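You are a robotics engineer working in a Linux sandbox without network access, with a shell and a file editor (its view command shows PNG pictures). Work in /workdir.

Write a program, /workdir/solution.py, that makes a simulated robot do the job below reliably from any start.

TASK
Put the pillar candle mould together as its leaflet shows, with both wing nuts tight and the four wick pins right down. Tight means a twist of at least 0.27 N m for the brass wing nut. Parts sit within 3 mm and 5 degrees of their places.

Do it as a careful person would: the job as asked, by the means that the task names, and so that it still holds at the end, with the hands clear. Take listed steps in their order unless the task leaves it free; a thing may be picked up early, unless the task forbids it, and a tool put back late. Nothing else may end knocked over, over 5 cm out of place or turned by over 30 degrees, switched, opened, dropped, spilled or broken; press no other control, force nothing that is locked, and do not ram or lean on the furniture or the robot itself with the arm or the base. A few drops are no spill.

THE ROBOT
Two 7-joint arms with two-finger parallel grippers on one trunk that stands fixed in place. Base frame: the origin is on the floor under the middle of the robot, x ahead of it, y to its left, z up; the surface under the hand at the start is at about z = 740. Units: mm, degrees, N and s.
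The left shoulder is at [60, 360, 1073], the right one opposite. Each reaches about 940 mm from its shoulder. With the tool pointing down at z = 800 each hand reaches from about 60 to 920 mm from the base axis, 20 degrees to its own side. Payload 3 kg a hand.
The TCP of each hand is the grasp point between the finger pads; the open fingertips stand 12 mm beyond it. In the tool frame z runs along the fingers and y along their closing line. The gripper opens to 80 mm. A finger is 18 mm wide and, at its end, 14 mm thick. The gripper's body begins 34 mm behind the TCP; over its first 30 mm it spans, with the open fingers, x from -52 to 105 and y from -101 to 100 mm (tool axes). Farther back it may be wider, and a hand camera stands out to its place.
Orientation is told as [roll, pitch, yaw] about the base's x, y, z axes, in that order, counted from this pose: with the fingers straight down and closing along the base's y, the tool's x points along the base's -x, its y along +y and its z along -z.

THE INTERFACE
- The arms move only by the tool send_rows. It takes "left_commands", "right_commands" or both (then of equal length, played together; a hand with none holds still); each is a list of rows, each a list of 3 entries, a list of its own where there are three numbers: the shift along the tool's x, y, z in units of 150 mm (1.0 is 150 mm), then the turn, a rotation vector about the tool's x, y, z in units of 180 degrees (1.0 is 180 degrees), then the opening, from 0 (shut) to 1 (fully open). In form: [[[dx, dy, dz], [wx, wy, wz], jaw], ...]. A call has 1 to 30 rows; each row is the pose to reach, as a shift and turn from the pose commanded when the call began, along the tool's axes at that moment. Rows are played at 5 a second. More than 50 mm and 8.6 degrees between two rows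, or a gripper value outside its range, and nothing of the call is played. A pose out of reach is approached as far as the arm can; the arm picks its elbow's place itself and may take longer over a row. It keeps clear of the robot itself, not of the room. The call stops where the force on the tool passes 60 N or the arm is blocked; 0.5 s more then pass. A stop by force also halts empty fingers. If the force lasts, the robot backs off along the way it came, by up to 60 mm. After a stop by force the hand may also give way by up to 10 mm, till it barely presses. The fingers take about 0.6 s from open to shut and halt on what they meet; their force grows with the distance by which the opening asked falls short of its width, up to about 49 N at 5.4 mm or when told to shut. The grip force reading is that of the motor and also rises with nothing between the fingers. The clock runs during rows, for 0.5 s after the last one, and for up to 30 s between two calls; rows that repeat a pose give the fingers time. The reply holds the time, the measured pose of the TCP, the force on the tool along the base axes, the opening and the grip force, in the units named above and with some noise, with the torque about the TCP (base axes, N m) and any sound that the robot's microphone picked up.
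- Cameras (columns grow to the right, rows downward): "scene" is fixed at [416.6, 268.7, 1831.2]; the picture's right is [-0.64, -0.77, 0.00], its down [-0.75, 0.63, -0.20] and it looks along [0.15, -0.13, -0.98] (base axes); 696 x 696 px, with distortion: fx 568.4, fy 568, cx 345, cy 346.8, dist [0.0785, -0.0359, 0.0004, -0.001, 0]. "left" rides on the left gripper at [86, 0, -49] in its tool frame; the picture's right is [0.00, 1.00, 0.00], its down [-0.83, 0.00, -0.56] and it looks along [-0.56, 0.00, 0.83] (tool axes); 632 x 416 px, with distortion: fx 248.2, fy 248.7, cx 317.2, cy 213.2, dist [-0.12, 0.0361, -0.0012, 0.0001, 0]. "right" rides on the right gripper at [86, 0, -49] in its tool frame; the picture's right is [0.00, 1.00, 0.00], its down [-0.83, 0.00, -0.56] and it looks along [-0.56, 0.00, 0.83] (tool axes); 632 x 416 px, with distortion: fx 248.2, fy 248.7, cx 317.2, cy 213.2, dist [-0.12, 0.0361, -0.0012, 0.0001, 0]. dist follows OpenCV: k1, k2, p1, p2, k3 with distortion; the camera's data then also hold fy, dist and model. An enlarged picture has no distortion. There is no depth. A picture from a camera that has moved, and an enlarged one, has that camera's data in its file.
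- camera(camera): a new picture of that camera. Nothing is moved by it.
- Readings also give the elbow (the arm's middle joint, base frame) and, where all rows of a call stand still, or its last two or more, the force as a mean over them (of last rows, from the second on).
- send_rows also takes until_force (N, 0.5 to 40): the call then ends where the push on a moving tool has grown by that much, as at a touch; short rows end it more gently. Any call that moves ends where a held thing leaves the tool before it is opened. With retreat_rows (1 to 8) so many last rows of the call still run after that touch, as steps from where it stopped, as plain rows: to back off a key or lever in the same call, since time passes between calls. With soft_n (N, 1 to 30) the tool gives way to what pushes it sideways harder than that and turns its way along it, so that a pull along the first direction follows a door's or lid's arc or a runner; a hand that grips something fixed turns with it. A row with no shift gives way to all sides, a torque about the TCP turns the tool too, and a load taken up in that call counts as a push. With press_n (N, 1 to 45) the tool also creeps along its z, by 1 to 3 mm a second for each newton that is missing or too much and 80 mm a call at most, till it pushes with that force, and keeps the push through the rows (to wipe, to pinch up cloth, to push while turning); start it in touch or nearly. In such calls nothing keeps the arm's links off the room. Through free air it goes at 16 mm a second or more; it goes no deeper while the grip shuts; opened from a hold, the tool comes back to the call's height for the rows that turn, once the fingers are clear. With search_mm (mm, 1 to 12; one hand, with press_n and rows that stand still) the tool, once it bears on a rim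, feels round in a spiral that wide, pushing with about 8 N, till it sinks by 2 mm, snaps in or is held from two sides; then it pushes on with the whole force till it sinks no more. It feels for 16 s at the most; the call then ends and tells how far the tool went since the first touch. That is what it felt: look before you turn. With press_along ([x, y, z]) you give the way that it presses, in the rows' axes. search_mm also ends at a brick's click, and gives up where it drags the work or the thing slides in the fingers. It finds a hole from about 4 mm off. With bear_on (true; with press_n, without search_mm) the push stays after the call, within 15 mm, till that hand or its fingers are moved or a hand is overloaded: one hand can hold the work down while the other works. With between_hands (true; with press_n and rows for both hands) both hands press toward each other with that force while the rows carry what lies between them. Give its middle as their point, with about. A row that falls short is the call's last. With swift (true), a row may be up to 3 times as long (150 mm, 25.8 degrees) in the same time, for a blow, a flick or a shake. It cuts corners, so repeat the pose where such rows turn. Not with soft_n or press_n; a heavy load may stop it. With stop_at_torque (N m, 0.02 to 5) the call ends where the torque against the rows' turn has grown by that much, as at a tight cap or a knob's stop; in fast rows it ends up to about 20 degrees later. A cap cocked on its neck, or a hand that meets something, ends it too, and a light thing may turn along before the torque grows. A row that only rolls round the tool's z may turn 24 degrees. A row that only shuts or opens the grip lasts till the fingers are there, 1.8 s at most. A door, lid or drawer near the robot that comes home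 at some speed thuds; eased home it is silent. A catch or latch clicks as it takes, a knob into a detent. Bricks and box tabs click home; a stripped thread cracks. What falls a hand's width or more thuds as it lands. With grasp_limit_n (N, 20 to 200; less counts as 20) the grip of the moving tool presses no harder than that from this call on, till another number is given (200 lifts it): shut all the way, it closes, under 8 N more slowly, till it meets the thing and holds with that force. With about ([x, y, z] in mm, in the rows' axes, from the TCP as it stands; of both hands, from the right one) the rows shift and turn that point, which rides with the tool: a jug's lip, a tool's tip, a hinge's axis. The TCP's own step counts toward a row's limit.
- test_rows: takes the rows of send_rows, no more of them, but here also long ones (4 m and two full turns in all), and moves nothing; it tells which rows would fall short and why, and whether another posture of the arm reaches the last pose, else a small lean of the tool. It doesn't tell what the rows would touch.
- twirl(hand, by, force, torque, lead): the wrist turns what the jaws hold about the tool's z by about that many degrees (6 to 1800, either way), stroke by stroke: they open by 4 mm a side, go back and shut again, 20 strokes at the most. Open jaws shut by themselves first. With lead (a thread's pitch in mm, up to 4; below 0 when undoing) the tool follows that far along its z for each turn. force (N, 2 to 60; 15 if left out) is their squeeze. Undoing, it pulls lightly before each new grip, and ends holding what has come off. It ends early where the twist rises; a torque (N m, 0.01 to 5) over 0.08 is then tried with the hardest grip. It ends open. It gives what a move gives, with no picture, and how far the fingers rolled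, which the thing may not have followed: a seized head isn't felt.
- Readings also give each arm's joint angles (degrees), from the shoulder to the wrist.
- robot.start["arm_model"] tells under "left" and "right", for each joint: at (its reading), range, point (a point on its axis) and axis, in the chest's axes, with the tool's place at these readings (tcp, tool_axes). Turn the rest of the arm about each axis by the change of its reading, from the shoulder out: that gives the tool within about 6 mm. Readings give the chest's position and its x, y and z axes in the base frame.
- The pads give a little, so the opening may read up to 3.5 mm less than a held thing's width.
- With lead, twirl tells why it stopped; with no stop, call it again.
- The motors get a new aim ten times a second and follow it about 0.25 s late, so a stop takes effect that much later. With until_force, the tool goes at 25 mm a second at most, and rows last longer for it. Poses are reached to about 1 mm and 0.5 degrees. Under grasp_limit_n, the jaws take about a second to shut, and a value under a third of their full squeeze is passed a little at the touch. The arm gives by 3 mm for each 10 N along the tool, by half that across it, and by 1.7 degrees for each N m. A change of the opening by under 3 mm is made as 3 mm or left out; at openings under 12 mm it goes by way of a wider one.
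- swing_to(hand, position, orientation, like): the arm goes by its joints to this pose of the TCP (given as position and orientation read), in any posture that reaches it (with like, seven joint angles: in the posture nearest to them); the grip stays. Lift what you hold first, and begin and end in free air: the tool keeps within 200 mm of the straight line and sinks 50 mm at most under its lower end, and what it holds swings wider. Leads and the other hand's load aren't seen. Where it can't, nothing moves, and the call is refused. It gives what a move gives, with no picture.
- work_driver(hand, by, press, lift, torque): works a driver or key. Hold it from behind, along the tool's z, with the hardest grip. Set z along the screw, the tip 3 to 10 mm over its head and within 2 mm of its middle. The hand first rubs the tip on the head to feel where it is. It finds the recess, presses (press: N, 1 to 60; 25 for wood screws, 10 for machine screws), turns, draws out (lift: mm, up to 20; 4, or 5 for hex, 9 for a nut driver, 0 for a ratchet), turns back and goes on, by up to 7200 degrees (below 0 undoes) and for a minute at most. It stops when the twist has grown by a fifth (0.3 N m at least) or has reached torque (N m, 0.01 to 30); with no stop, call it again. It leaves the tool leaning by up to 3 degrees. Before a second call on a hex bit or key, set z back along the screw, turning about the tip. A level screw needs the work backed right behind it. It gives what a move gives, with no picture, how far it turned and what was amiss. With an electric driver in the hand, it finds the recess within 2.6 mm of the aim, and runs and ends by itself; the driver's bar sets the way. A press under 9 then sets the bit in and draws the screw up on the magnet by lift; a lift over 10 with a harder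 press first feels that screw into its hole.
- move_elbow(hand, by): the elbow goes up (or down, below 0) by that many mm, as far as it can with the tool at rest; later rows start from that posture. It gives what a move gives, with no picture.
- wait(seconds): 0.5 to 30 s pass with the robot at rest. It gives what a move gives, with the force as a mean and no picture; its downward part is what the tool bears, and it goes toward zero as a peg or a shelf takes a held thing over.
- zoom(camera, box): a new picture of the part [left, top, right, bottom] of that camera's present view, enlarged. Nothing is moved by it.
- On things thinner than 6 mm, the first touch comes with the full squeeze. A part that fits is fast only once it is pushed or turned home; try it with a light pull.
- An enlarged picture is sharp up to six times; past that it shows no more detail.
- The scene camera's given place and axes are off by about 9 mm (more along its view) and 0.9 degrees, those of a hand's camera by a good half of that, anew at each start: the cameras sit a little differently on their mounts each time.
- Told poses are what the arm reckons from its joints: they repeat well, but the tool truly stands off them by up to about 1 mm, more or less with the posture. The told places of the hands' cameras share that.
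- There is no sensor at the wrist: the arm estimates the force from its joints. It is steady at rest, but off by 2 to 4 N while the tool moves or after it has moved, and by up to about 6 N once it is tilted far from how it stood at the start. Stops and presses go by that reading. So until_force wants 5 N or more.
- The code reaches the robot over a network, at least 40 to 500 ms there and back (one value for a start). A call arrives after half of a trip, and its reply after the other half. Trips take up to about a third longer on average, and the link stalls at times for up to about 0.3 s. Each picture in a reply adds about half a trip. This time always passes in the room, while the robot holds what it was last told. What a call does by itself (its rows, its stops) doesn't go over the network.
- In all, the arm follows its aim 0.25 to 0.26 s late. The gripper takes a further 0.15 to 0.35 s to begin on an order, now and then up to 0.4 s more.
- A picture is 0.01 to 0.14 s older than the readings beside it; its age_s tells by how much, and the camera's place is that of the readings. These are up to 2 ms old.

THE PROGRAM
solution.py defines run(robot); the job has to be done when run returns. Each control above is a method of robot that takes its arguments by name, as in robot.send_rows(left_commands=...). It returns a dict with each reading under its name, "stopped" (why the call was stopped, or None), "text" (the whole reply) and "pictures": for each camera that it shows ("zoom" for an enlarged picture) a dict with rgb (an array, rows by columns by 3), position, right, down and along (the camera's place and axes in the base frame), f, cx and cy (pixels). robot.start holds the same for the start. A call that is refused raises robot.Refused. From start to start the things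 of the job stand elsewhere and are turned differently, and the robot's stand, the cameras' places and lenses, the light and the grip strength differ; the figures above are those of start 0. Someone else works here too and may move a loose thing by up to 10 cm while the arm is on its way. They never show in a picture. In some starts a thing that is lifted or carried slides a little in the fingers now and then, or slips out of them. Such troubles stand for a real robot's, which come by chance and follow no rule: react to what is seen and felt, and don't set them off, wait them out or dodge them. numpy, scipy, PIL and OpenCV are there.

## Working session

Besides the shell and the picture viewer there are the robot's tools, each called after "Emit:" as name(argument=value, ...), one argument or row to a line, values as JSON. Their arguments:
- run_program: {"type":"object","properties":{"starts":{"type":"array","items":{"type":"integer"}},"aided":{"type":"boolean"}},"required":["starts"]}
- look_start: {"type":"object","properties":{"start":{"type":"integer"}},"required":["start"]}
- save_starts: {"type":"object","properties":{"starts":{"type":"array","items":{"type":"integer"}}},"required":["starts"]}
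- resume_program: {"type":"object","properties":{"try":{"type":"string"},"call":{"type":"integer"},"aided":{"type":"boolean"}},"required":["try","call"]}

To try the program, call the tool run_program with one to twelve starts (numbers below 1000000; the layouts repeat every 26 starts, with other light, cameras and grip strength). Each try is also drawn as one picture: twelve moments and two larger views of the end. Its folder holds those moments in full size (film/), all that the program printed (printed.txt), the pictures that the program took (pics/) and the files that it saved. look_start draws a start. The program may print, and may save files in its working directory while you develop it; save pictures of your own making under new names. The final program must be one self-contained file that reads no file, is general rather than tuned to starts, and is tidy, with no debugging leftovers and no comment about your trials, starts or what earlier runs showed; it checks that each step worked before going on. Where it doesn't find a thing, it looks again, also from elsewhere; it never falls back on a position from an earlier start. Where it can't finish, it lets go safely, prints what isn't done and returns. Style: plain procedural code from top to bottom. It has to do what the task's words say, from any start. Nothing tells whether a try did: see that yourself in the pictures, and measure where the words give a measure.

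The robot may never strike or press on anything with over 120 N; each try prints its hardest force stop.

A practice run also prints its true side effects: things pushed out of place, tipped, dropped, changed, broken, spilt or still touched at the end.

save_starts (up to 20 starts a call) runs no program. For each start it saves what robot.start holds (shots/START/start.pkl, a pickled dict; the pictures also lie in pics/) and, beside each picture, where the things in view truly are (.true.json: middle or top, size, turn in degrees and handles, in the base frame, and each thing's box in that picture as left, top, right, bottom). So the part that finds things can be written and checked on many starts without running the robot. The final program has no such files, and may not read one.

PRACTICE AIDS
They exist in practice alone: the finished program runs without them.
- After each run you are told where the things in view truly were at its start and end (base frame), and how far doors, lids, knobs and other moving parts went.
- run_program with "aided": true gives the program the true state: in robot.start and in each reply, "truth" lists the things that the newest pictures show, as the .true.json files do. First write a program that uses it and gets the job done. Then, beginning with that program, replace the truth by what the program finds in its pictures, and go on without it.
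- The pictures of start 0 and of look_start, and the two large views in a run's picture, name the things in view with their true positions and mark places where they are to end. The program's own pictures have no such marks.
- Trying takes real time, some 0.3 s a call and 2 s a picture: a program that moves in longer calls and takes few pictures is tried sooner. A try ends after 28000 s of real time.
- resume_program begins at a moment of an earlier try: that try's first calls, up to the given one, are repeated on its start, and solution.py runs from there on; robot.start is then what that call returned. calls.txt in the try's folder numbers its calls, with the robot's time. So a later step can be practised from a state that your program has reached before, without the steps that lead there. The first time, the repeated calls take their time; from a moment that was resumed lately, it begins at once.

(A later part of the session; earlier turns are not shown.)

```bash
cd /workdir/dev; cat p7_build.py
```

```text
# ---------------------------------------------------------------- putting parts in their places

def occupant(kind, seat):
    return next((part for part in S.parts if part.kind == kind and part.seat == seat), None)


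def host_of(kind, seat):
    """The part that receives this one; None where the stand does."""
    return occupant(HOST.get(kind), 0 if HOST.get(kind) == "plate" else seat)


def home(kind, seat):
    """Where a part's foot belongs: centred on what receives it."""
    host, centre = host_of(kind, seat), carry(S.stand, (seat, 0, 0))
    if host and kind != "nut":
        centre = carry(host.pose, (seat * (kind == "guide"), 0, 0))
    return vec(*centre[:2], S.table + HOME[kind])


def on_mould(part):
    points = np.vstack([extent(part), extent(part).mean(0)])
    return (abs(carry(inverse(S.stand), points)[:, :2]) < (140, PLATE_WIDTH / 2)).all(1).any()


def sits_at(part, place, short):
    off = part.pose[0] - place
    return length(off - np.clip(off[2], 0, short) * UP) < 2.8 and lean(part.pose) < 4


def seen_in_place(part, views=None, short=0.0):
    """Whether a part is seen in its place in the mould, or at most that much short of it."""
    place, nut = home(part.kind, part.seat), part.kind == "nut"
    guess = upright(place + np.clip(part.pose[0][2] - place[2], 0, short) * UP, heading((part.pose if nut else S.stand)[1][:, 0]))
    spread = (0.7, 0.7, 2, 0.3, 0.3, 10) if nut else (1.5, 1.5, 0.3 + short / 4, 0.7, 0.7, 1)
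    for angle in range(0, 180 if nut else 1, 20):
        part.pose = chain(guess, upright((0, 0, 0), angle))
        views = views or [look(part.hand, extent(part), 15)]
        if sight(part, views, spread, 3 + short / 3, needed=0.6 if nut else 0.5):
            return sits_at(part, place, short)
    return False


def shift_mould(pose):
    for part in S.parts:
        if part.seat is not None:
            part.pose = chain(pose, chain(inverse(S.stand), part.pose))
    S.stand = pose


def look_at_mould():
    """Pictures of the mould from both its long sides. Notes where it stands now."""
    views, across = [], heading(S.stand[1][:, 0]) + vec(-90, 90)
    S.jaw["left"] = 80
    for yaw in sorted(across, key=lambda angle: abs(angle - S.att["left"][0])):
        travel("left", S.stand[0] + 190 * UP, (yaw, 0, 0))
        views.append(look("left", carry(S.stand, block((-150, 150), (-40, 40), (0, ROD_TOP))), 10))
    for reach in (12, 0):
        pose, quality, _ = fit(views, SHAPES["stand"], S.stand, (4, 4, 0.05, 0.02, 0.02, 2), reach, rods(S.stand) + silhouettes())
        if quality < 0.45:
            raise Trouble("the stand is not where it was")
        shift_mould(pose)
    return views


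def best_seating(part, seat):
    """The best way to hold a part in its place, or None if this grip does not allow any."""
    kind, hand, place = part.kind, part.hand, home(part.kind, seat)
    choices = {"plate": heading(S.stand[1][:, 0]) + vec(-90, 90), "nut": [bearing(hand, place) + 70]}
    ways = [carrying(part, place + {"plate": 5, "pin": 21}.get(kind, 1) * UP, yaw) for yaw in choices.get(kind, yaws(hand, place, 6))]
    if length(ways[0][1][1:]) > (57 if kind in ("plate", "pin") else 23) or hand == "right" and kind not in ("plate", "pin"):
        return None
    if kind == "pin" and length(part.held[0]) < 95:  # held by its shaft
        return None
    return cheapest([(hand, *way, 0) for way in ways], WIDTH[kind] + 11)


def neighbours(part, moved):
    """The loose parts round this one that can be taken and have not been moved yet, the nearest first."""
    others = [other for kind in ("plug", "tube", "guide") for other in loose(kind) if all(other is not one for one in [part, *moved])]
    others.sort(key=lambda other: length(other.pose[0] - part.pose[0]))
    return [other for other in others if length(other.pose[0] - part.pose[0]) < 250 and best_grip(other)]


def in_the_way(other, part):
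    """Whether a part could be gripped if the other one were gone."""
    pose, other.pose = other.pose, upright((0, 0, 0))
    grip, other.pose = best_grip(part), pose
    return bool(grip)


def make_room(part, moved):
    """Moves what keeps the hand from a part, or else slides the part itself: by its near side only if nothing else helps."""
    others = neighbours(part, moved)
    culprits = [other for other in others if in_the_way(other, part)]
    for short in () if culprits else (0,) if others else (0, 4, 8):
        stroke = best_stroke(part, short)
        if stroke:
            return draw_in(part, *stroke)
    if not others:
        raise Trouble("there is no room to grip the " + part.kind)
    other = (culprits or others)[0]
    if pick(other, best_grip(other)):
        set_down(other)
        moved.append(other)


def take(part):
    """Takes a part up, after making room for the hand if need be."""
    moved = []
    for _ in range(14):
        grip = best_grip(part)
        if not grip:
            make_room(part, moved)
        elif pick(part, grip):
            return
    raise Trouble("the " + part.kind + " cannot be taken up")


def fetch(part, seat):
    """Takes a part up so that it can go into its place, by way of a better spot if need be. Returns the yaw for it."""
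    for _ in range(6):
        take(part)
        seating = best_seating(part, seat)
        if seating:
            return seating.attitude[0]
        set_down(part)
    raise Trouble("no grip on the " + part.kind + " suits its place")


def stand_nuts_up():
    """Stands lying nuts up on free spots while the mould is still too low to be in the way."""
    for nut in loose("nut"):
        grip = lean(nut.pose) > 45 and best_grip(nut)
        if grip and grip.cost < 50 and pick(nut, grip):
            set_down(nut)


def start_thread(nut, place, yaw):
    """Gives a held nut its first turn on the rod and pulls lightly. Returns whether the thread has taken."""
    for angle in (60, 120, 180, 240):
        go("left", *carrying(nut, place - (0.5 + THREAD_PITCH * angle / 360) * UP, yaw - angle), rest=0)
    pause()
    low = reading("left", "position")
    go("left", low + 2.5 * UP, rest=3)
    print("PULL", reading("left", "position") - low, reading("left", "contact_force"))
    rise = reading("left", "position")[2] - low[2]
    go("left", low)
    return rise < 1.3


def arm_error(part, seat, view):
    """How far off its known place the mould appears from the arm's present posture."""
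    host = host_of(part.kind, seat)
    shape, pose = (visible_shape(host), host.pose) if host else (SHAPES["stand"], S.stand)
    blockers = [piece for piece in rods(S.stand) + silhouettes(host) if piece[:, 2].max() > pose[0][2] + 12]
    seen, quality, _ = fit([view], shape, pose, (0.3, 0.3, 0.01, 0.01, 0.01, 0.01), 0, blockers)
    print("ARM", seen[0] - pose[0], quality)
    if part.kind == "pin" and quality < 0.45:
        raise Trouble("the guide for the pin is not in its place")
    return (seen[0] - pose[0]) * (quality > 0.6 and length(seen[0] - pose[0]) < 2)


def insert(part, seat, yaw):
    """Lowers a held part into its place, feeling for it, and lets go."""
    kind, hand, place = part.kind, part.hand, home(part.kind, seat)
    short = LATER.get(kind, 0)
    position, attitude = carrying(part, place, yaw)
    travel(hand, position + (ENTRY[kind] + 12) * UP, attitude)
    for offset in ((0, 0), (0, 0), (1, 0), (-1, 0), (0, 1), (0, -1), (2.4, 0), (-2.4, 0), (0, 2), (0, -2)):
        view = check_load(part)
        if not view:
            raise Trouble("the " + kind + " is not made out in the fingers")
        if kind == "plate":
            yaw += wrap(heading(S.stand[1][:, 0]) - heading(frame(carrying(part, place, yaw)[1]) @ part.held[1][:, 0]), 180)
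        target = place + arm_error(part, seat, view) + turn("z", yaw)[:, :2] @ offset
        position, attitude = carrying(part, target, yaw)
        go(hand, position + (ENTRY[kind] + 4) * UP, attitude)
        move(hand, position + (short - 5) * UP, step=5 if kind == "pin" else 2.5, until_force=14 if kind == "plate" else 8)
        if kind == "plug" and HIGHEST[kind] < reading(hand, "position")[2] - position[2] < 3:  # it may fit tightly
            print("REST firm", reading(hand, "position")[2] - position[2])
            move(hand, S.at[hand] - 16 * UP, step=1.5, until_force=25)
        rest = reading(hand, "position")[2] - position[2]
        print("REST", kind, rest - short, reading(hand, "contact_force"))
        if not gripped(part, hand):
            raise Trouble("the " + part.kind + " left the fingers")
        if rest < short + HIGHEST.get(kind, 3) and (kind != "nut" or start_thread(part, target + short * UP, yaw)):
            part.seat = seat
            return let_go(part)
        go(hand, position + (ENTRY[kind] + 8) * UP, step=10)
    raise Trouble("the " + kind + " does not go into its place")


def twist_borne(hand):
    """Lets go of a nut and returns the twist that it bore. Each move shifts the reading, so the arm stays still."""
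    readings = []
    for _ in range(2):
        pause()
        readings.append(reading(hand, "torque")[2])
    set_jaws(hand, NUT_OPENING + 8)
    pause()
    print("TWIST", min(readings) - reading(hand, "torque")[2], np.array(readings), tool_attitude(hand)[0])
    return min(readings) - reading(hand, "torque")[2]


def twist_home(hand, end):
    """Pushes a nut round by its wings, at most to that yaw. Returns whether it has come tight."""
    place, idle, twist, tight = S.at[hand], reading(hand, "torque")[2], 0, False
    for _ in range(50):
        S.jaw[hand] = NUT_CAGE
        if twist < TIGHT / 2:
            move(hand, place, (end, 0, 0), swing=5, rest=0, stop_at_torque=TIGHT_ENOUGH, grasp_limit_n=35)
        move(hand, place, (S.att[hand][0] - 1.3, 0, 0), rest=0)
        twist = reading(hand, "torque")[2] - idle
        print("TW", np.array([twist]), tool_attitude(hand)[0].round(1), reading(hand, "opening"))
        tight = twist > TIGHT and twist_borne(hand) > TIGHT_ENOUGH
        if tight or S.att[hand][0] < end + 1:
            break
    S.jaw[hand] = NUT_OPENING + 8 * tight
    return tight


def screw_down(nut, hand, gap=None):
    """Turns a nut half a turn at a time, with the fingers beside its wings: to that gap over the plate, or else tight."""
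    place, heights = home("nut", nut.seat), np.zeros(0)
    end = bearing(hand, place) - (150 if hand == "left" else 75)
    nut.hand, S.jaw[hand] = hand, NUT_OPENING
    go_round(hand, vec(*place[:2], nut.pose[0][2] + 40), (end, 0, 0))
    for _ in range(20 if gap else 7):
        if not seen_in_place(nut, None, LATER["nut"]):
            raise Trouble("the nut is not seen on its rod")
        heights, wings = np.r_[heights[-3:], nut.pose[0][2] - place[2]], heading(nut.pose[1][:, 0])
        to_go = (heights.mean() - gap) / THREAD_PITCH * 360 if gap else np.inf
        print("NUT", nut.pose[0] - place, wings, heights.mean())
        if to_go < 60:
            return
        touch, foot = end + 40 + (wings - WING_PLAY - end - 40) % 180, place + heights.mean() * UP
        go(hand, None, (touch + 24, 0, 0), swing=23)
        raise_elbow(hand)
        go(hand, foot + 17 * UP, step=5, until_force=10)
        if gap:
            move(hand, None, (max(end, touch - to_go), 0, 0), swing=23, stop_at_torque=0.45)
        tight = not gap and twist_home(hand, end)
        yaw = S.att[hand][0]
        if move(hand, None, (yaw + 8, 0, 0), rest=0):  # the arm may take this for losing a load, and stop once
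            go(hand, None, (yaw + 8, 0, 0), rest=0)
        heights -= THREAD_PITCH * (touch - yaw) / 360
        nut.pose = upright(place + heights.mean() * UP, yaw + WING_PLAY)
        go(hand, foot + 40 * UP)
        if tight:
            return
    raise Trouble("the nut does not go down")


def over_own_nut(hand):
    """The pose over the nut on a hand's side, with the fingers across the plate and the camera away from the other hand."""
    return home("nut", OWN_ROD[hand]) + 45 * UP, vec(heading(S.stand[1][:, 0]) + 180 * (hand == "right"), 0, 0)


def stand_by(hand):
    S.jaw[hand] = PLATE_WIDTH + 16
    go_round(hand, *over_own_nut(hand))


def hold_mould(hand):
    """Grips the end of the plate by its edges."""
    go(hand, home("nut", OWN_ROD[hand]) + 2 * UP, step=5, until_force=10)
    if abs(set_jaws(hand, 0, grasp_limit_n=35) - PLATE_WIDTH) > 4:
        raise Trouble("the grip on the plate failed")


def release_mould(hand):
    set_jaws(hand, PLATE_WIDTH + 16)
    go(hand, S.at[hand] + 43 * UP, step=25)


def bring_mould_in_reach():
    """Slides the mould a little towards the right hand if that does not reach its nut."""
    place, attitude = over_own_nut("right")
    place += 6 * turn("z", bearing("right", place))[:, 0]
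    shift = within_reach("right", place, [attitude]) - place
    if shift.any():
        stand_by("left")
        hold_mould("left")
        go("left", S.at["left"] + shift, step=3)
        release_mould("left")
        shift_mould((S.stand[0] + shift, S.stand[1]))
        look_at_mould()


def tighten_nuts():
    """Tightens the nuts by turns, each with the hand on its side while the other hand holds the mould."""
    bring_mould_in_reach()
    for hand in SIDE:
        stand_by(hand)
    for hand in ("right", "left") * 2:
        hold_mould(OTHER[hand])
        screw_down(occupant("nut", OWN_ROD[hand]), hand)
        release_mould(OTHER[hand])
        stand_by(hand)
    S.tight = True
    seen_in_place(occupant("plate", 0), look_at_mould())


def press_down(part):
    """Presses a tube or a pin home with the finger tips, and feels how high it stands."""
    opening, height = (0, PIN_LENGTH) if part.kind == "pin" else (28, TUBE_HEIGHT)
    top = home(part.kind, part.seat) + (height + TIP) * UP
    way = cheapest([(hand, top, (yaw, 0, 0), 9 * (hand != part.hand)) for hand in SIDE for yaw in yaws(hand, top)], opening, part)
    if not way:
        raise Trouble("there is no room to press the " + part.kind + " down")
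    part.hand, S.jaw[way.hand] = way.hand, opening
    travel(way.hand, top + 45 * UP, way.attitude)
    set_jaws(way.hand, opening)
    go(way.hand, top + (LATER.get(part.kind, 0) + 12) * UP)
    for force in (10, 25, 40):
        touched = move(way.hand, top - (5 + force / 2.5) * UP, step=2.5, until_force=force)
        rest = reading(way.hand, "position")[2] - top[2]
        print("PRESS", rest, reading(way.hand, "contact_force"), S.reply.get("sound"))
        go(way.hand, top + (max(rest, 0) + 3) * UP)
        if rest < 0.8:
            break
    S.jaw[way.hand] = opening + 35
    go(way.hand, top + 45 * UP)
    if not touched or abs(rest) > 2.5:
        raise Trouble("the " + part.kind + " does not go right down")


def check_guide(guide):
    """Looks at a guide once more before its pin is fetched."""
    guide.hand, S.jaw["left"] = "left", 50
    travel("left", guide.pose[0] + 80 * UP, (S.att["left"][0], 0, 0))
    if not seen_in_place(guide):
        raise Trouble("a guide is no longer in its place")


def fit_part(kind, seat):
    """Fills one place of the mould and checks it."""
    part = occupant(kind, seat)
    views = look_at_mould() if part and kind not in LATER else None
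    if not part:
        if kind == "pin":
            check_guide(host_of(kind, seat))
        part = min(loose(kind), key=lambda one: getattr(best_grip(one), "cost", 2000) - 1000 * on_mould(one))
        insert(part, seat, fetch(part, seat))
    if kind == "nut":  # a nut that bears on the plate alone would lever it off the other rod
        park("right")
        screw_down(part, "left", 1.4)
        S.tight = False
    if kind in ("tube", "pin"):
        press_down(part)
    if not seen_in_place(part, views):
        raise Trouble("the " + kind + " is not seen in its place")
    part.done = part.sure = True
```

```bash
cd /workdir/dev; cat ln.sh; cat lg.sh; cat fm.py; grep -n "Setback\|STATE" /workdir/runs/054_start64/log.txt | cut -c1-120 | head -30
```

```text
#!/bin/sh
# ln.sh RUN_startN from to [width]: raw log lines, compact
sed -n "$2,$3p" /workdir/runs/$1/log.txt | sed -E 's/ +/ /g; s/\[ /[/g; s/ \]/]/g; s/ e\[[^]]*\]//; s/ q\[[^]]*\] E-?[0-9]+//; s/ T[0-9]+ c[0-9]+//; s/\{"(left|right) joints.*//; s/stopped in row ([0-9]+) \(\w+ hand\): the (force on the tool )?/!\1 /; s/until_force/uf/; s/stop_at_torque/sat/; s/, .grasp_limit_n.: 35//; s/([0-9]\.[0-9]{2})[0-9]+/\1/g' | cut -c1-${4:-150}
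#!/bin/sh
# lg.sh run [pattern] : condensed log
grep -v '^    [lr] ' /workdir/runs/$1/log.txt | grep -E "${2:-.}" | sed 's/  */ /g; s/\[ /[/g; s/ \]/]/g; s/\([0-9]\.[0-9][0-9]\)[0-9]*/\1/g' | cut -c1-${3:-150}
# fm.py scale cols run:view ... : overlays from several runs
exec(open('/workdir/dev/off.py').read())
import sys
ims=[]
for a in sys.argv[3:]:
    if ':' in a: r,a=a.split(':'); d=f'/workdir/runs/{r}/'
    v=loadv(d+f'v{int(a):03d}.pkl'); im=v.rgb.copy()
    for f in sorted(glob.glob(d+f'f{int(a):03d}_*')):
        name,guess,spread,reach,bl,axes,pose,q,*sh=pickle.load(open(f,'rb'))
        overlay(v,sh[0],pose,bl,im,(255,0,255) if q>0.6 else (255,255,0))
    cv2.putText(im,f'{r[-2:]}:{a}',(5,25),0,0.8,(255,255,255),2); ims.append(im)
show(ims,int(sys.argv[2]),float(sys.argv[1]))
66:STATE plug t121.1
243:STATE tube t359.2
465:STATE plate t569.0
487:STATE nut t592.6
704:STATE snug t879.1
731:Setback: the nut is not seen on its rod
759:STATE snug t969.7
785:Setback: the nut is not seen on its rod
812:STATE snug t1058.7
839:Setback: the nut is not seen on its rod
867:STATE snug t1150.6
894:Setback: the nut is not seen on its rod
923:STATE snug t1244.4
949:Setback: the nut is not seen on its rod
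977:STATE snug t1336.0
1003:Setback: the nut is not seen on its rod
1030:STATE snug t1426.3
1057:Setback: the nut is not seen on its rod
1086:STATE snug t1523.0
1112:Setback: the nut is not seen on its rod
1124:STATE end t1590.4
```

```bash
cd /workdir/dev; cat p8_main.py
```

```text
# ---------------------------------------------------------------- after a setback

def clear_hand(hand):
    """Puts down what a hand holds, opens it and lifts it."""
    pause()
    resync(hand)
    part = load_of(hand)
    if part:
        part.pose = chain(tool_pose(hand), part.held)
        if gripped(part, hand):
            try:
                return set_down(part)
            except Trouble as trouble:
                print("While putting down:", trouble)
                if gripped(part, hand):
                    move(hand, vec(*S.at[hand][:2], S.table + 8), until_force=8)
        part.held = None
    set_jaws(hand, min(reading(hand, "opening") + 8, 80))
    go(hand, vec(*S.at[hand][:2], max(S.at[hand][2], S.table + 170)), step=20)


def find_mould():
    """Pictures of the mould, which is looked for from above if it has moved far."""
    try:
        return look_at_mould()
    except Trouble:
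        kind, top = ("plate", HOME["nut"]) if occupant("plate", 0) else ("stand", STAND_TOP)
        place, axes = find_bar(overview(), kind, top)[1]
        shift_mould((vec(*place[:2], S.table), axes @ turn("z", 180 * (axes[:, 0] @ S.stand[1][:, 0] < 0))))
        return look_at_mould()


def audit_mould(views):
    """Checks the uppermost parts of the mould. Those that are not in place count as loose again."""
    roofed = any(part.kind == "plate" and on_mould(part) for part in S.parts)
    for kind, seat in reversed([(kind, seat) for kind, seats in PLACES.items() for seat in seats]):
        part, hosts = occupant(kind, seat), [host_of(other.kind, other.seat) for other in S.parts if other.seat is not None]
        if not part or any(host is part for host in hosts) or kind == "tube" and roofed:
            continue
        part.sure = seen_in_place(part, views, 0 if part.done else LATER.get(kind, 0))
        if not part.sure:
            print("A", kind, "is not in its place.")
            part.seat, part.done = None, False


def overview(shift=(0, 0, 0)):
    S.jaw["left"] = 80
    travel("left", *LOOKOUTS[0])
    return look_round(shift)


def audit_loose_parts():
    """Doubts the loose parts that are no longer seen where they were."""
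    views = overview()
    for kind in ("plug", "tube", "nut", "guide"):
        places = [xy for _, xy in spot(views, kind)]
        for part in loose(kind):
            part.sure &= any(length(xy - middle_of(part)[:2]) < 10 for xy in places)
    holder = find_holder(views)[1]
    if length(holder[0] - S.holder[0]) > 15:
        for pin in [pin for pin in loose("pin") if in_holder(pin.pose)]:
            pin.pose, pin.sure = chain(holder, chain(inverse(S.holder), pin.pose)), False
        S.holder = holder


def changed(kind, view, before):
    """Where a picture differs from the first one from that lookout, or where a part of this kind lay then."""
    tone, near = np.log(view.soft + 12), np.ones((5, 5))
    tone -= np.median(tone - before, axis=(0, 1))
    excess = np.maximum(tone - cv2.dilate(before, near), cv2.erode(before, near) - tone).max(2)
    alike = [carry(pose, solid) for other, pose in S.laid_out if other == kind for solid in solids_of(kind)]
    return np.maximum(cv2.dilate(ramp(excess, 0.1, 0.2), near), cover(view, alike, 4))


def strays(part, views, compare):
    """The places that look like a lost part, the likeliest first. With compare, only where something has changed."""
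    if part.kind == "plate":
        return [find_bar(views, "plate", top)[1][0] + 4 * UP for top in (PLATE_ON_REST, HOME["nut"])]
    colours = [colouring(part, view) * (changed(part.kind, view, before) if compare else 1)
               for view, before in zip(views, S.first_tones)]
    points = block(np.arange(200, 1000, 4), np.arange(-400, 700, 4), S.table + np.arange(8, 130, 8))
    points = points[abs(carry(inverse(S.bench), points)[:, 1] - S.bench_width / 2 + 90) < S.bench_width / 2 + 100]
    scores = patches(part.kind, views, colours, points) * (1 - length(points - part.pose[0]) / 1500)
    scores *= 1 - (points[:, 2] - S.table) / 600
    standing = [vec(*xy, S.table + TUBE_HEIGHT / 2) for score, xy in spot(views, "tube") if score > 0.3]
    places = [place for place in standing if part.kind == "tube" and not taken(part, place)]
    while scores.max() > 0.12 and len(places) < 6:
        places.append(points[scores.argmax()])
        print("STRAY", places[-1], scores.max())
        scores[length((points - places[-1]) * (1, 1, 0.4)) < 50] = 0
    return places


def search(part):
    """Looks for a part under where it was last, then all over the table from several places."""
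    place, tried = middle_of(part), []
    if not in_holder(part.pose):
        around, radius = obstacles(part), PATCH[part.kind]
        while place[2] > S.table + radius and gaps(place[None], around).min() > radius / 2:
            place[2] -= 1
    if examine(part, place):
        return
    for shift in SHIFTS:
        places = strays(part, overview(shift), not any(shift))
        fresh = [place for place in places if all(length(place - old) > 30 for old in tried)][:3]
        tried += fresh
        if any(examine(part, place) for place in fresh):
            return
    raise Trouble("a " + part.kind + " is nowhere to be seen")


def fell_into_place(pin, seat):
    """Whether a lost pin stands in its guide, where only its knob shows."""
    pose, pin.seat = pin.pose, seat
    if not seen_in_place(pin, look_at_mould(), LATER["pin"]):
        pin.pose, pin.seat = pose, None
    return pin.seat is not None


def locate(part):
    """Finds a part whose pose is in doubt, and notes if it has come to lie in a place of the mould that is due."""
    seats = [seat for kind, seat in open_places() if kind == part.kind == kind_due() and not occupant(kind, seat)]
    if not (part.kind == "pin" and seats and on_mould(part) and fell_into_place(part, seats[0])):
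        search(part)
        part.seat = next((seat for seat in seats if sits_at(part, home(part.kind, seat), LATER.get(part.kind, 0))), None)
    part.sure = True


def kind_due():
    return next((kind for kind, _ in open_places()), None)


def open_places():
    return [(kind, seat) for kind, seats in PLACES.items() for seat in seats if not getattr(occupant(kind, seat), "done", False)]


def gather():
    """Finds the loose parts that are in doubt, and takes stray ones off the mould. Returns whether any lay on it."""
    for part in S.parts:
        if part.seat is None and not part.sure:
            locate(part)
    left_there = ("plate", "pin") if kind_due() == "pin" else ("plate",)  # these go straight to their places
    astray = [part for part in S.parts if part.seat is None and part.kind not in left_there and on_mould(part)]
    for part in sorted(astray, key=lambda part: -middle_of(part)[2]):
        take(part)
        set_down(part)
    return bool(astray)


def look_things_over():
    for hand in SIDE:
        clear_hand(hand)
    views = find_mould()
    if open_places():
        audit_loose_parts()
    audit_mould(look_at_mould() if gather() else views)


def assemble():
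    """Fills the places in the leaflet's order, and looks everything over after a setback and at the end."""
    doubt, mishaps = False, 0
    while S.setbacks < 8 and mishaps < 25:
        try:
            if doubt or not open_places():
                look_things_over()
            gather()
            if not open_places():
                return
            kind, seat = open_places()[0]
            if kind == "tube":
                stand_nuts_up()
            if kind == "guide" and not S.tight:
                tighten_nuts()
            fit_part(kind, seat)
            doubt, S.setbacks = False, 0
        except (Trouble, S.robot.Refused) as trouble:
            print("Setback:", trouble)
            doubt, mishaps, S.setbacks = True, mishaps + 1, S.setbacks + 1


def run(robot):
    begin(robot)
    try:
        survey()
        assemble()
        for hand in SIDE:
            clear_hand(hand)
            park(hand)
    except (Trouble, robot.Refused) as trouble:
        print("Stopped:", trouble)
    missing = [kind for kind, _ in open_places()] + ["tightening the nuts"] * (not S.tight)
    print("Not done: " + ", ".join(missing) if missing else "The mould is put together.")
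```

```bash
cd /workdir/dev; ./ln.sh 054_start64 690 790 170
```

```text
 l 6r p[667.6 185.5 868.8] a[34.7 -0. 0.3] F[-2.1 -0.1 0.9] Tz0.23 o26.2 g0.1 t864.6 {'uf': 10} 
 l 10r p[667.3 185.9 869.1] a[-165.9 0.1 0.2] F[-2. 0.2 -1.1] Tz0.18 o26.2 g0.0 t867.3 {'sat': 0.45} 
 l 2r p[667.2 185.4 868.3] a[-157.6 -0.1 0.1] F[-1.7 -1. -0.7] Tz0.17 o26.2 g0.0 t868.3 
 l 2r p[667.3 185.4 892.] a[-157.7 0. 0.1] F[0. -1.7 -0.5] Tz0.07 o26.2 g0.0 t869.3 
 fit nut v103 q0.88 n54 d[-0.95 0.47 -0.09] r[0.03 0.09 -1.84]
NUT [-0.95 0.47 1.94] -119.81 2.02
 l 10r p[667.7 185.6 892.] a[36.1 0.2 0.1] F[-0.7 -0.2 1.1] Tz-0.1 o26.2 g0.2 t872.1 
 l 6r p[667.3 185.1 867.6] a[36. 0.2 0.] F[-1. -0.3 -0.6] Tz0.05 o26.2 g0.1 t873.9 {'uf': 10} 
 l 10r p[666.9 185.2 868.1] a[-166.2 0.1 0.2] F[-4.8 0. -0.3] Tz0.29 o24.1 g4.1 t876.5 {'sat': 0.45} 
 l 2r p[667.8 185.4 868.4] a[-158.2 0. 0.1] F[-0.7 -1.4 -1.8] Tz0.08 o27.2 g0.1 t878.1 
 l 2r p[667.5 185.5 890.8] a[-158.2 0. 0.1] F[-1. -0.6 0.4] Tz0.03 o27.2 g0.1 t879.1 
 fit nut v104 q0.90 n56 d[-0.79 0.33 -0.12] r[-0.01 0.12 -1.74]
NUT [-0.79 0.33 1.29] -119.83 1.37
 fit nut v105 q0.88 n57 d[-0.79 0.33 1.2] r[0.02 0.15 -0.02]
STATE snug t879.1
 l 2r p[667.7 185.5 903.7] a[-158.2 0.1 0.1] F[-1.2 -0.9 0.5] Tz-0.01 o68.2 g0.1 t880.6 
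 l 11r p[619.4 437.2 904.] a[-79.1 -0.1 0.1] F[-1.8 -0.9 -1.1] Tz0.02 o68.2 g0.1 t883.5 
 l 2r p[619.5 437.3 894.] a[-79.2 -0.1 0.1] F[-1.8 -1.7 1.3] Tz0.03 o68.2 g0.0 t884.6 
 l 10r p[619.9 437.3 851.3] a[-79.2 -0.1 0.1] F[-1.9 -0.1 0.3] Tz0.21 o68.2 g0.1 t887.2 {'uf': 10} 
 l 3r p[620.1 437.5 851.5] a[-79.2 -0.1 0.] F[0.8 0. -0.1] Tz0.24 o51.9 g34.5 t889.2 {'grasp_limit_n': 35} 
 l 8r p[606.4 427.6 851.7] a[-77.6 -0.1 0.] F[3. 7. -0.8] Tz1.08 o51.9 g33.8 t891.5 
 l 3r p[606.4 427.6 851.7] a[-77.6 -0.1 0.] F[-1. 0.9 -0.9] Tz0.19 o67.8 g0.1 t893.5 
 l 3r p[604.3 423.7 894.1] a[-79.1 -0.1 0.] F[-1.2 -0.6 -0.4] Tz-0.03 o67.8 g0.0 t894.7 
look_at_mould 
 l 3r p[604.6 423.1 936.3] a[-79.2 -0.1 0.] F[-1.4 0.5 1.1] Tz0.08 o79.8 g0.0 t896.0 
 l 13r p[628.9 298.3 935.6] a[10.7 0. 0.] F[-1.5 -0.3 -0.9] Tz0.06 o79.8 g0.2 t899.2 
 l 21r p[629.1 298. 935.6] a[-146. 0.1 -0.1] F[-3. 0.2 -0.2] Tz0.05 o79.8 g0.0 t904.2 
 l 4r p[628.7 298.2 935.9] a[-169.4 -0.2 0.1] F[-1.6 -0.5 0.8] Tz-0.08 o79.8 g0.0 t905.6 
 fit stand v106 q0.95 n187 d[5.45 4.33 -0.02] r[0. -0. 1.72]
 fit stand v106 q0.96 n145 d[0.38 0.05 -0.02] r[-0. -0. 0.09]
 l 13r p[606.8 427. 936.6] a[-77.5 0.1 0.] F[-1.4 0.2 0.1] Tz-0.11 o68.2 g0.0 t909.2 
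 l 2r p[606.7 427.6 894.3] a[-77.5 0.1 0.] F[-1.7 0. 0.6] Tz0.07 o68.2 g0.1 t910.3 
 r 18r p[654.5 170.7 945.5] a[102.6 -0.1 0.2] F[0. -0.1 -0.2] Tz0.06 o68.0 g0.1 t916.4 
 r 3r p[662.6 176.1 893.9] a[102.5 0.1 -0.1] F[0.9 -0.4 0.9] Tz0.14 o68.0 g0.1 t917.9 
 l 10r p[606.8 427.4 851.] a[-77.5 0.1 0.] F[-2.9 -1.3 0.] Tz-0.01 o68.2 g0.1 t920.5 {'uf': 10} 
 l 3r p[606.7 427.5 851.1] a[-77.5 0.1 0.] F[-3.1 -1.6 0.] Tz0.04 o51.9 g35.2 t922.6 {'grasp_limit_n': 35} 
screw_down nut@[661.61 177.71 850.26] right
 r 2r p[658.3 173.4 903.9] a[102.5 0.1 -0.1] F[1.1 -0.3 -1.2] Tz0.0 o26.2 g0.0 t924.1 
 r 18r p[658.5 174.7 904.4] a[-33.4 -0.1 0.1] F[0.5 -1.3 -1.1] Tz0.02 o26.2 g0.2 t928.4 
 r 2r p[661.9 177.3 890.3] a[-33.3 -0.1 0.] F[0.6 -0.4 0.4] Tz0.19 o26.2 g0.1 t929.8 {'uf': 15} 
 fit nut v108 q0.92 n70 d[-0.53 2.98 -1.86] r[-0.21 0.03 1.39]
Setback: the nut is not seen on its rod
clear_hand left
 l 3r p[606.7 427.5 851.] a[-77.5 0.1 0.] F[-3.1 -1.4 -0.1] Tz-0.03 o59.9 g0.0 t932.7 
 l 5r p[606.7 427.1 916.2] a[-77.5 0.1 0.] F[-1.1 -2. -1.7] Tz-0.11 o59.9 g0.0 t934.4 
clear_hand right
 r 3r p[662. 177.2 890.3] a[-33.3 -0.1 0.] F[0.4 -0.4 -0.1] Tz0.15 o34.4 g0.1 t936.9 
 r 3r p[661.4 176.4 916.2] a[-33.3 -0.1 0.] F[1.7 -0.1 -1.4] Tz-0.04 o34.4 g0.0 t938.3 
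look_at_mould 
 r 3r p[655.4 170.2 945.6] a[-33.3 -0.1 0.] F[0.3 0.5 -1.6] Tz0.01 o34.4 g0.1 t939.5 
 r 18r p[381. -520.3 1099.3] a[0.1 0.2 -0.4] F[0.5 0.7 -0.9] Tz0.08 o34.4 g0.0 t943.9 
 l 2r p[606.5 427.1 936.2] a[-77.6 0.1 0.] F[-2.1 -0.2 -0.3] Tz-0.05 o79.8 g0.1 t945.5 
 l 13r p[635.8 302.7 936.2] a[-167.1 0. 0.1] F[-0.6 0. -0.1] Tz0.1 o79.8 g0.1 t948.7 
 l 21r p[634.9 302.1 936.2] a[-11. 0. 0.] F[-1.8 0.1 0.1] Tz0.15 o79.8 g0.2 t953.7 
 l 4r p[634.8 302.3 935.7] a[12.4 -0. 0.1] F[-2.1 -0.9 -1.] Tz0.03 o79.8 g0.1 t955.1 
 l 2r p[634.8 302.3 935.7] a[12.3 -0. 0.1] F[-2.1 -0.9 -1.] Tz0.06 o79.8 g0.0 t956.1 
 fit stand v109 q0.99 n151 d[-0.23 -0.05 -0.02] r[0. -0. -0.]
 fit stand v109 q0.99 n151 d[0. -0. -0.02] r[0. -0. -0.]
audit_loose_parts 
 l 2r p[634.7 302.4 946.1] a[12.3 -0. 0.1] F[-3.6 -0.4 -1.4] Tz-0.02 o79.8 g0.1 t957.5 
 l 7r p[559.6 149.7 1100.6] a[0.2 14.9 -0.2] F[-1.8 -0.7 -0.4] Tz-0.08 o79.8 g0.0 t959.6 
 l 2r p[560.6 149.6 1100.6] a[0.3 14.9 -0.2] F[-1.3 -1.4 -0.6] Tz-0.1 o79.8 g0.0 t960.6 
 l 7r p[539.7 380.5 1079.2] a[0.1 15. 0.2] F[-1.3 -0.6 -0.5] Tz-0.04 o79.8 g0.0 t962.9 
 l 6r p[750.4 379.8 1079.4] a[0.1 10.3 0.2] F[0.3 -0.8 -1.2] Tz-0.1 o79.8 g0.0 t965.0 
 l 9r p[699.5 30.2 1079.6] a[-20. 9.9 -0.3] F[-3.1 -0.2 0.1] Tz-0.06 o79.8 g0.1 t967.9 
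 l 5r p[539.8 -40.1 1079.4] a[-10.1 15.2 0.1] F[-0.7 -0.8 0.6] Tz-0.03 o79.8 g0.0 t969.7 
audit_mould [namespace(hand='left', lens={'position'
 fit nut v109 q0.87 n63 d[-0.2 -0.66 0.98] r[0.05 0. -0.7]
 fit nut v109 q0.86 n62 d[0.33 1.13 1.54] r[-0.01 -0.01 0.18]
STATE snug t969.7
 l 12r p[606.5 427.5 945.5] a[-77.5 0. 0.1] F[-1.1 -1.1 -0.1] Tz-0.02 o67.8 g0.0 t975.7 
 l 3r p[607.3 426.3 893.7] a[-77.5 -0. 0.1] F[-1.5 0.5 -0.7] Tz-0.07 o67.8 g0.1 t976.9 
 l 10r p[607.4 427.2 851.] a[-77.5 0. 0.1] F[-1.5 -1.4 1.1] Tz0.07 o67.8 g0.1 t979.5 {'uf': 10} 
 l 3r p[607.3 427.2 850.9] a[-77.5 0. 0.1] F[-0.9 -1.2 0.8] Tz-0.02 o51.9 g35.0 t981.8 {'grasp_limit_n': 35} 
 l 5r p[600.6 424.2 851.] a[-76.2 0. 0.] F[3. 5.2 0.1] Tz0.51 o51.9 g35.4 t983.4 
 l 3r p[600.6 424.2 850.9] a[-76.3 -0. 0.1] F[-1. -2. 0.1] Tz-0.06 o67.8 g0.0 t985.3 
 l 3r p[599. 420.2 894.3] a[-77.6 0. -0.1] F[-0.8 0.5 -0.1] Tz-0.05 o67.8 g0.0 t986.5 
look_at_mould 
 l 3r p[599. 420.1 936.] a[-77.6 0. 0.] F[0.8 -0.7 0.] Tz-0.13 o79.8 g0.1 t987.7 
 l 13r p[627.4 296.4 935.8] a[-167.4 -0.1 0.] F[-2.2 0.7 -0.1] Tz0.01 o79.8 g0.0 t991.0 
 l 21r p[627.3 295.4 936.3] a[-10.9 -0.2 0.3] F[-1.1 -0.2 -0.6] Tz-0.08 o79.8 g0.0 t996.0 
 l 4r p[626.8 296.4 936.] a[12.6 -0.2 -0.1] F[0. -0.1 -0.1] Tz0.09 o79.8 g0.0 t997.4 
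 fit stand v116 q0.97 n181 d[4.05 4.66 -0.02] r[0. -0. 1.13]
 fit stand v116 q0.83 n147 d[0.4 0.1 -0.02] r[-0. -0. 0.12]
 l 13r p[601.5 424.4 935.7] a[-76.3 -0.1 0.] F[-1.4 -0.9 0.1] Tz0.03 o67.8 g0.0 t1001.0 
 l 2r p[600.8 425.3 893.9] a[-76.2 0. 0.] F[-1.6 -0.5 -0.6] Tz-0.04 o67.8 g0.1 t1002.1 
 r 18r p[655. 169.2 944.3] a[103.9 0.2 -0.2] F[-0.7 -0.5 -0.3] Tz0.06 o68.2 g0.0 t1006.5 
 r 3r p[662.3 176.1 893.1] a[103.9 0.1 -0.1] F[0.3 0. 0.] Tz0.15 o68.2 g0.0 t1007.9 
 l 10r p[601.1 424.9 851.6] a[-76.2 0. 0.] F[-0.6 -0.8 -1.6] Tz-0.01 o67.8 g0.0 t1010.5 {'uf': 10} 
 l 3r p[601. 424.9 851.6] a[-76.2 0. 0.] F[-0.2 -1.1 -1.5] Tz0.1 o51.9 g35.7 t1012.5 {'grasp_limit_n': 35} 
screw_down nut@[661.69 175.43 850.04] right
 r 2r p[658.1 172.6 903.] a[103.9 0.1 0.] F[0. -0.1 0.2] Tz0.11 o25.8 g0.0 t1014.1 
 r 19r p[658.5 173.2 904.2] a[-33.3 -0.1 -0.2] F[0.9 -0.9 -0.7] Tz0.06 o25.8 g0.0 t1018.5 
 r 2r p[662.2 175.6 889.5] a[-33.2 -0.1 -0.2] F[-1.1 0.2 0.5] Tz0.13 o25.8 g0.1 t1020.0 {'uf': 15} 
 fit nut v118 q0.96 n70 d[-0.71 3.13 -1.47] r[-0.19 0.04 0.9]
Setback: the nut is not seen on its rod
clear_hand left
 l 3r p[601. 424.9 851.6] a[-76.3 0. 0.] F[-0.1 -0.8 -1.5] Tz-0.02 o59.9 g0.0 t1022.7 
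 l 5r p[600.8 424.5 915.5] a[-76.3 0. 0.] F[-3.5 -0.4 0.1] Tz-0.01 o59.9 g0.0 t1024.3 
clear_hand right
 r 3r p[662.2 175.7 889.8] a[-33.2 -0.1 -0.2] F[-1.1 -0.3 0.6] Tz0.06 o33.8 g0.1 t1026.8 
```

```bash
cd /workdir/dev; cat p5_survey.py; ./lg.sh 054_start64 . 150 | head -40
```

```text
# ---------------------------------------------------------------- getting to know the table

LOOKOUTS = (((560, 150, 1100), (0, 15, 0)), ((540, 380, 1080), (0, 15, 0)), ((750, 380, 1080), (0, 10, 0)),
            ((700, 30, 1080), (-20, 10, 0)), ((540, -40, 1080), (-10, 15, 0)))
SHIFTS = ((0, 0, 0), (-70, 60, -20), (-30, -40, -50))  # of the lookouts, for further looks


def go(hand, position=None, attitude=None, **options):
    stopped = move(hand, position, attitude, **options)
    if stopped:
        raise Trouble("the arm stopped on its way: " + stopped)


def look_round(shift=(0, 0, 0)):
    """Pictures of the whole work place from high above."""
    views = []
    for position, attitude in LOOKOUTS:
        go("left", vec(*position) + shift, attitude)
        views.append(look("left"))
    return views


def silhouettes(but=None):
    """The solids of the parts, as they may hide something in a picture."""
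    return [carry(part.pose, solid) for part in S.parts if part is not but for solid in solids_of(part.kind)]


def stand_edges(views, spread, reach):
    """The stand's edges in those of the pictures that show it well."""
    fits = [fit([view], SHAPES["stand"], S.stand, spread, reach, rods(S.stand) + silhouettes()) for view in views]
    return [match for _, quality, matches in fits if quality > 0.6 for match in matches]


def calibrate_left(views):
    """Finds the stand, the table's height and how the left camera sits on its hand."""
    matches = stand_edges(views, (10, 10, 10, 0.7, 0.7, 3), 25)
    S.stand = solve_mount("left", matches, S.stand, vec(30, 30, 30, 5))
    for yaw in (-180, -90, 0, 80):
        go("left", vec(*S.stand[0][:2], S.at["left"][2]), (yaw, 0, 0))
        go("left", S.stand[0] + 175 * UP)
        matches += stand_edges([look("left"), look("left", S.stand[0] + STAND_TOP * UP, 70)], (3, 3, 3, 0.5, 0.5, 1), 6)
    S.stand = solve_mount("left", matches, S.stand, vec(30, 30, 30, 5))
    set_jaws("left", 0)
    go("left", carry(S.stand, (RODS[0], 0, 175)), (0, 0, 0))
    go("left", carry(S.stand, (RODS[0], 0, ROD_TOP + TIP + 20)))
    if not move("left", S.at["left"] - 50 * UP, step=2.5, until_force=7):
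        raise Trouble("the stand's rod is not where it was seen")
    S.table = S.at["left"][2] - TIP - ROD_TOP
    go("left", S.at["left"] + 50 * UP)
    S.stand = solve_mount("left", matches, (vec(*S.stand[0][:2], S.table), S.stand[1]), vec(5, 5, 0.01, 2))
    S.jaw["left"] = 80
    for yaw in heading(S.stand[1][:, 0]) + vec(-90, 90):
        go("left", S.stand[0] + 160 * UP, (yaw, 0, 0))
        go("left", S.stand[0] + 50 * UP)
        matches += stand_edges([look("left"), look("left", S.stand[0] + STAND_TOP * UP, 45)], (1, 1, 1, 0.2, 0.2, 0.5), 3)
        go("left", S.stand[0] + 160 * UP)
    S.stand = solve_mount("left", matches, S.stand, vec(5, 5, 0.01, 2))
    S.calibrated.add("left")
    for view in views:
        view.eye = nudged(view.told, S.mount_error["left"])


def calibrate_right():
    target, views = carry(S.stand, (SEATS[-1], 0, 40)), []
    for vantage in vantages("right", target):
        travel("right", vantage.position, vantage.attitude)
        views += [look("right"), look("right", target, 80)]
    matches = stand_edges(views, (10, 10, 10, 0.7, 0.7, 1), 20)
    learn_wood(views[0])
    if matches:
        solve_mount("right", matches, S.stand, np.full(4, 0.01))
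        S.calibrated.add("right")


def new_part(kind, pose):
    """held is the pose in the tool's frame, seat the place in the mould, sure whether the pose can be trusted."""
    S.parts.append(SimpleNamespace(kind=kind, pose=pose, held=None, hand=None, seat=None, done=False, sure=kind != "nut"))


def loose(kind):
    return [part for part in S.parts if part.kind == kind and part.seat is None]


def map_scenery(leaflet):
    """Notes as obstacles the leaflet, the neighbours' leaflets and things on both sides of it, and the wall."""
    def area(near, far, right, left, top):
        return slab(S.bench, ((far - near) / 2, (left - right) / 2), top, (foot + (near + far) / 2, (left + right) / 2))
    foot, edge = carry(inverse(S.bench), leaflet[0])[0], S.bench_width
    facing = S.bench[0], S.bench[1] @ turn("z", -90)
    S.scenery = [slab(leaflet, (215, 74), 139, (0, 71), slope=1.77),
                 *(slab(facing, (250, 72), 135, (x, foot + 70), slope=1.83) for x in (380, -edge - 320)),
                 area(-165, 0, -230, -44, 28), area(-310, -185, -230, -63, 80), area(-340, 100, -600, -230, 125),
                 area(-330, -160, edge + 50, edge + 500, 28), area(-160, 100, edge + 50, edge + 500, 60),
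                 area(195, 300, -600, edge + 500, 150)]


def find_things(views):
    """Notes all the parts and the things round them. Returns False if the pictures do not show all."""
    S.bench, S.bench_width = find_bench(views)
    leaflet, quality, _ = fit(views, SHAPES["leaflet"], find_bar(views, "leaflet", 5)[1], (10, 10, 0.1, 0.1, 0.1, 2), 25)
    holder_score, S.holder = find_holder(views)
    plate_score, S.plate_rest = find_bar(views, "plate", PLATE_ON_REST)
    print("SCORE leaflet holder plate", quality, holder_score, plate_score)
    found = [("plate", S.plate_rest)] + [("pin", upright([*xy, S.table + PIN_IN_HOLDER])) for _, xy in pins_in_holder(views)]
    for kind in ("plug", "tube", "nut", "guide"):
        found += [(kind, upright([*xy, S.table])) for score, xy in spot(views, kind)[:len(PLACES[kind])] if score > 0.3]
        print("SCORE", kind, [(round(s, 2), p.round().tolist()) for s, p in spot(views, kind)[:len(PLACES[kind]) + 1]])
    if min(quality, holder_score, plate_score) < 0.45 or len(found) < sum(map(len, PLACES.values())):
        return False
    for kind, pose in found:
        new_part(kind, pose)
    map_scenery(leaflet)
    S.laid_out, S.first_tones = found, [np.log(view.soft + 12) for view in views[:len(LOOKOUTS)]]
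    return True


def survey():
    go("right", PARK["right"], (0, 0, 0))
    views = []
    for shift in SHIFTS:
        views += look_round(shift)
        if "left" not in S.calibrated:
            learn_wood(views[0])
            S.bench, S.bench_width = find_bench(views)
            score, S.stand = find_bar(views, "stand", STAND_TOP)
            print("SCORE stand", score)
            if score < 0.4:
                continue
            calibrate_left(views)
        if find_things(views):
            return calibrate_right()
    raise Trouble("not all parts of the mould are to be seen")
SCORE stand 0.82
SCORE leaflet holder plate 0.90 1.24 0.79
SCORE plug [(1.0, [452.0, 550.0]), (1.0, [544.0, 508.0]), (0.95, [638.0, 528.0]), (0.67, [880.0, 635.0])]
SCORE tube [(1.0, [444.0, 406.0]), (0.67, [580.0, 603.0]), (0.67, [738.0, 591.0]), (0.67, [805.0, 590.0])]
SCORE nut [(1.0, [521.0, 355.0]), (1.0, [558.0, 212.0]), (0.36, [560.0, -25.0])]
SCORE guide [(0.99, [511.0, 284.0]), (0.99, [576.0, 104.0]), (0.99, [756.0, 95.0]), (0.98, [487.0, 190.0]), (0.23, [1058.0, 320.0])]
calibrate_right 
 fit stand v17 q0.98 n246 d[3.67 3.08 -5.47] r[0.26 -0.11 0.27]
 fit stand v18 q0.99 n269 d[3.53 3.03 -5.13] r[0.46 -0.37 0.27]
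 fit stand v19 q0.95 n123 d[-1.59 -5.46 -6.66] r[-0.47 -0.35 0.18]
 fit stand v20 q0.95 n287 d[-1.13 -2.71 -9.76] r[0.08 0.11 0.48]
search nut@[521.01 354.62 746.1]
examine nut@[521.01 354.62 746.1] [521.01 354.62 752.67]
 recognise nut v[21, 22] at [521.01 354.62 752.67]
EXAMINE nut 0.77 [525.58 354.98 753.28] 88.37
search nut@[557.92 212.47 746.1]
examine nut@[557.92 212.47 746.1] [557.92 212.47 752.67]
 recognise nut v[23, 24] at [557.92 212.47 752.67]
EXAMINE nut 0.79 [560.74 211.27 754.49] 88.91
STATE plug t121.1
=== plug -81.0 t121.1 T163
pick plug@[451.75 549.57 746.1] namespace(hand='left', position=array([4
 fit plug v25 q0.88 n150 d[0.05 1.75 0.14] r[0.03 -0.03 0.57]
insert plug@[451.8 551.32 746.24] -81.0 -95.88
 fit plug v26 q0.91 n66 d[1.03 -0.55 -0.79] r[-0.38 -0.04 -0.06]
 fit stand v26 q0.75 n121 d[0.1 0.38 -0.] r[-0. -0. -0.]
ARM [0.1 0.38 -0.] 0.75
REST firm 2.46
REST plug 0.06 [-2.3 -0.2 1.]
 fit plug v27 q0.91 n112 d[0.45 0.16 0.06] r[0.03 -0.14 -0.04]
=== plug -27.0 t149.2 T197
pick plug@[638.34 527.55 746.1] namespace(hand='left', position=array([6
 fit plug v28 q0.86 n145 d[0.93 0.62 0.2] r[0.03 -0. 1.55]
insert plug@[639.28 528.17 746.3] -27.0 -107.18
 fit plug v29 q0.93 n73 d[0.84 -0.6 -1.2] r[-0.27 -0.07 -0.32]
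 fit stand v29 q0.80 n103 d[0.37 0.34 -0.] r[-0. 0. -0.]
ARM [0.37 0.34 -0.] 0.8
REST plug 0.33 [-1.7 1. 0.5]
 fit plug v30 q0.85 n133 d[0.89 -0.46 0.17] r[-0.08 -0.07 0.07]
=== plug 27.0 t171.1 T229
```

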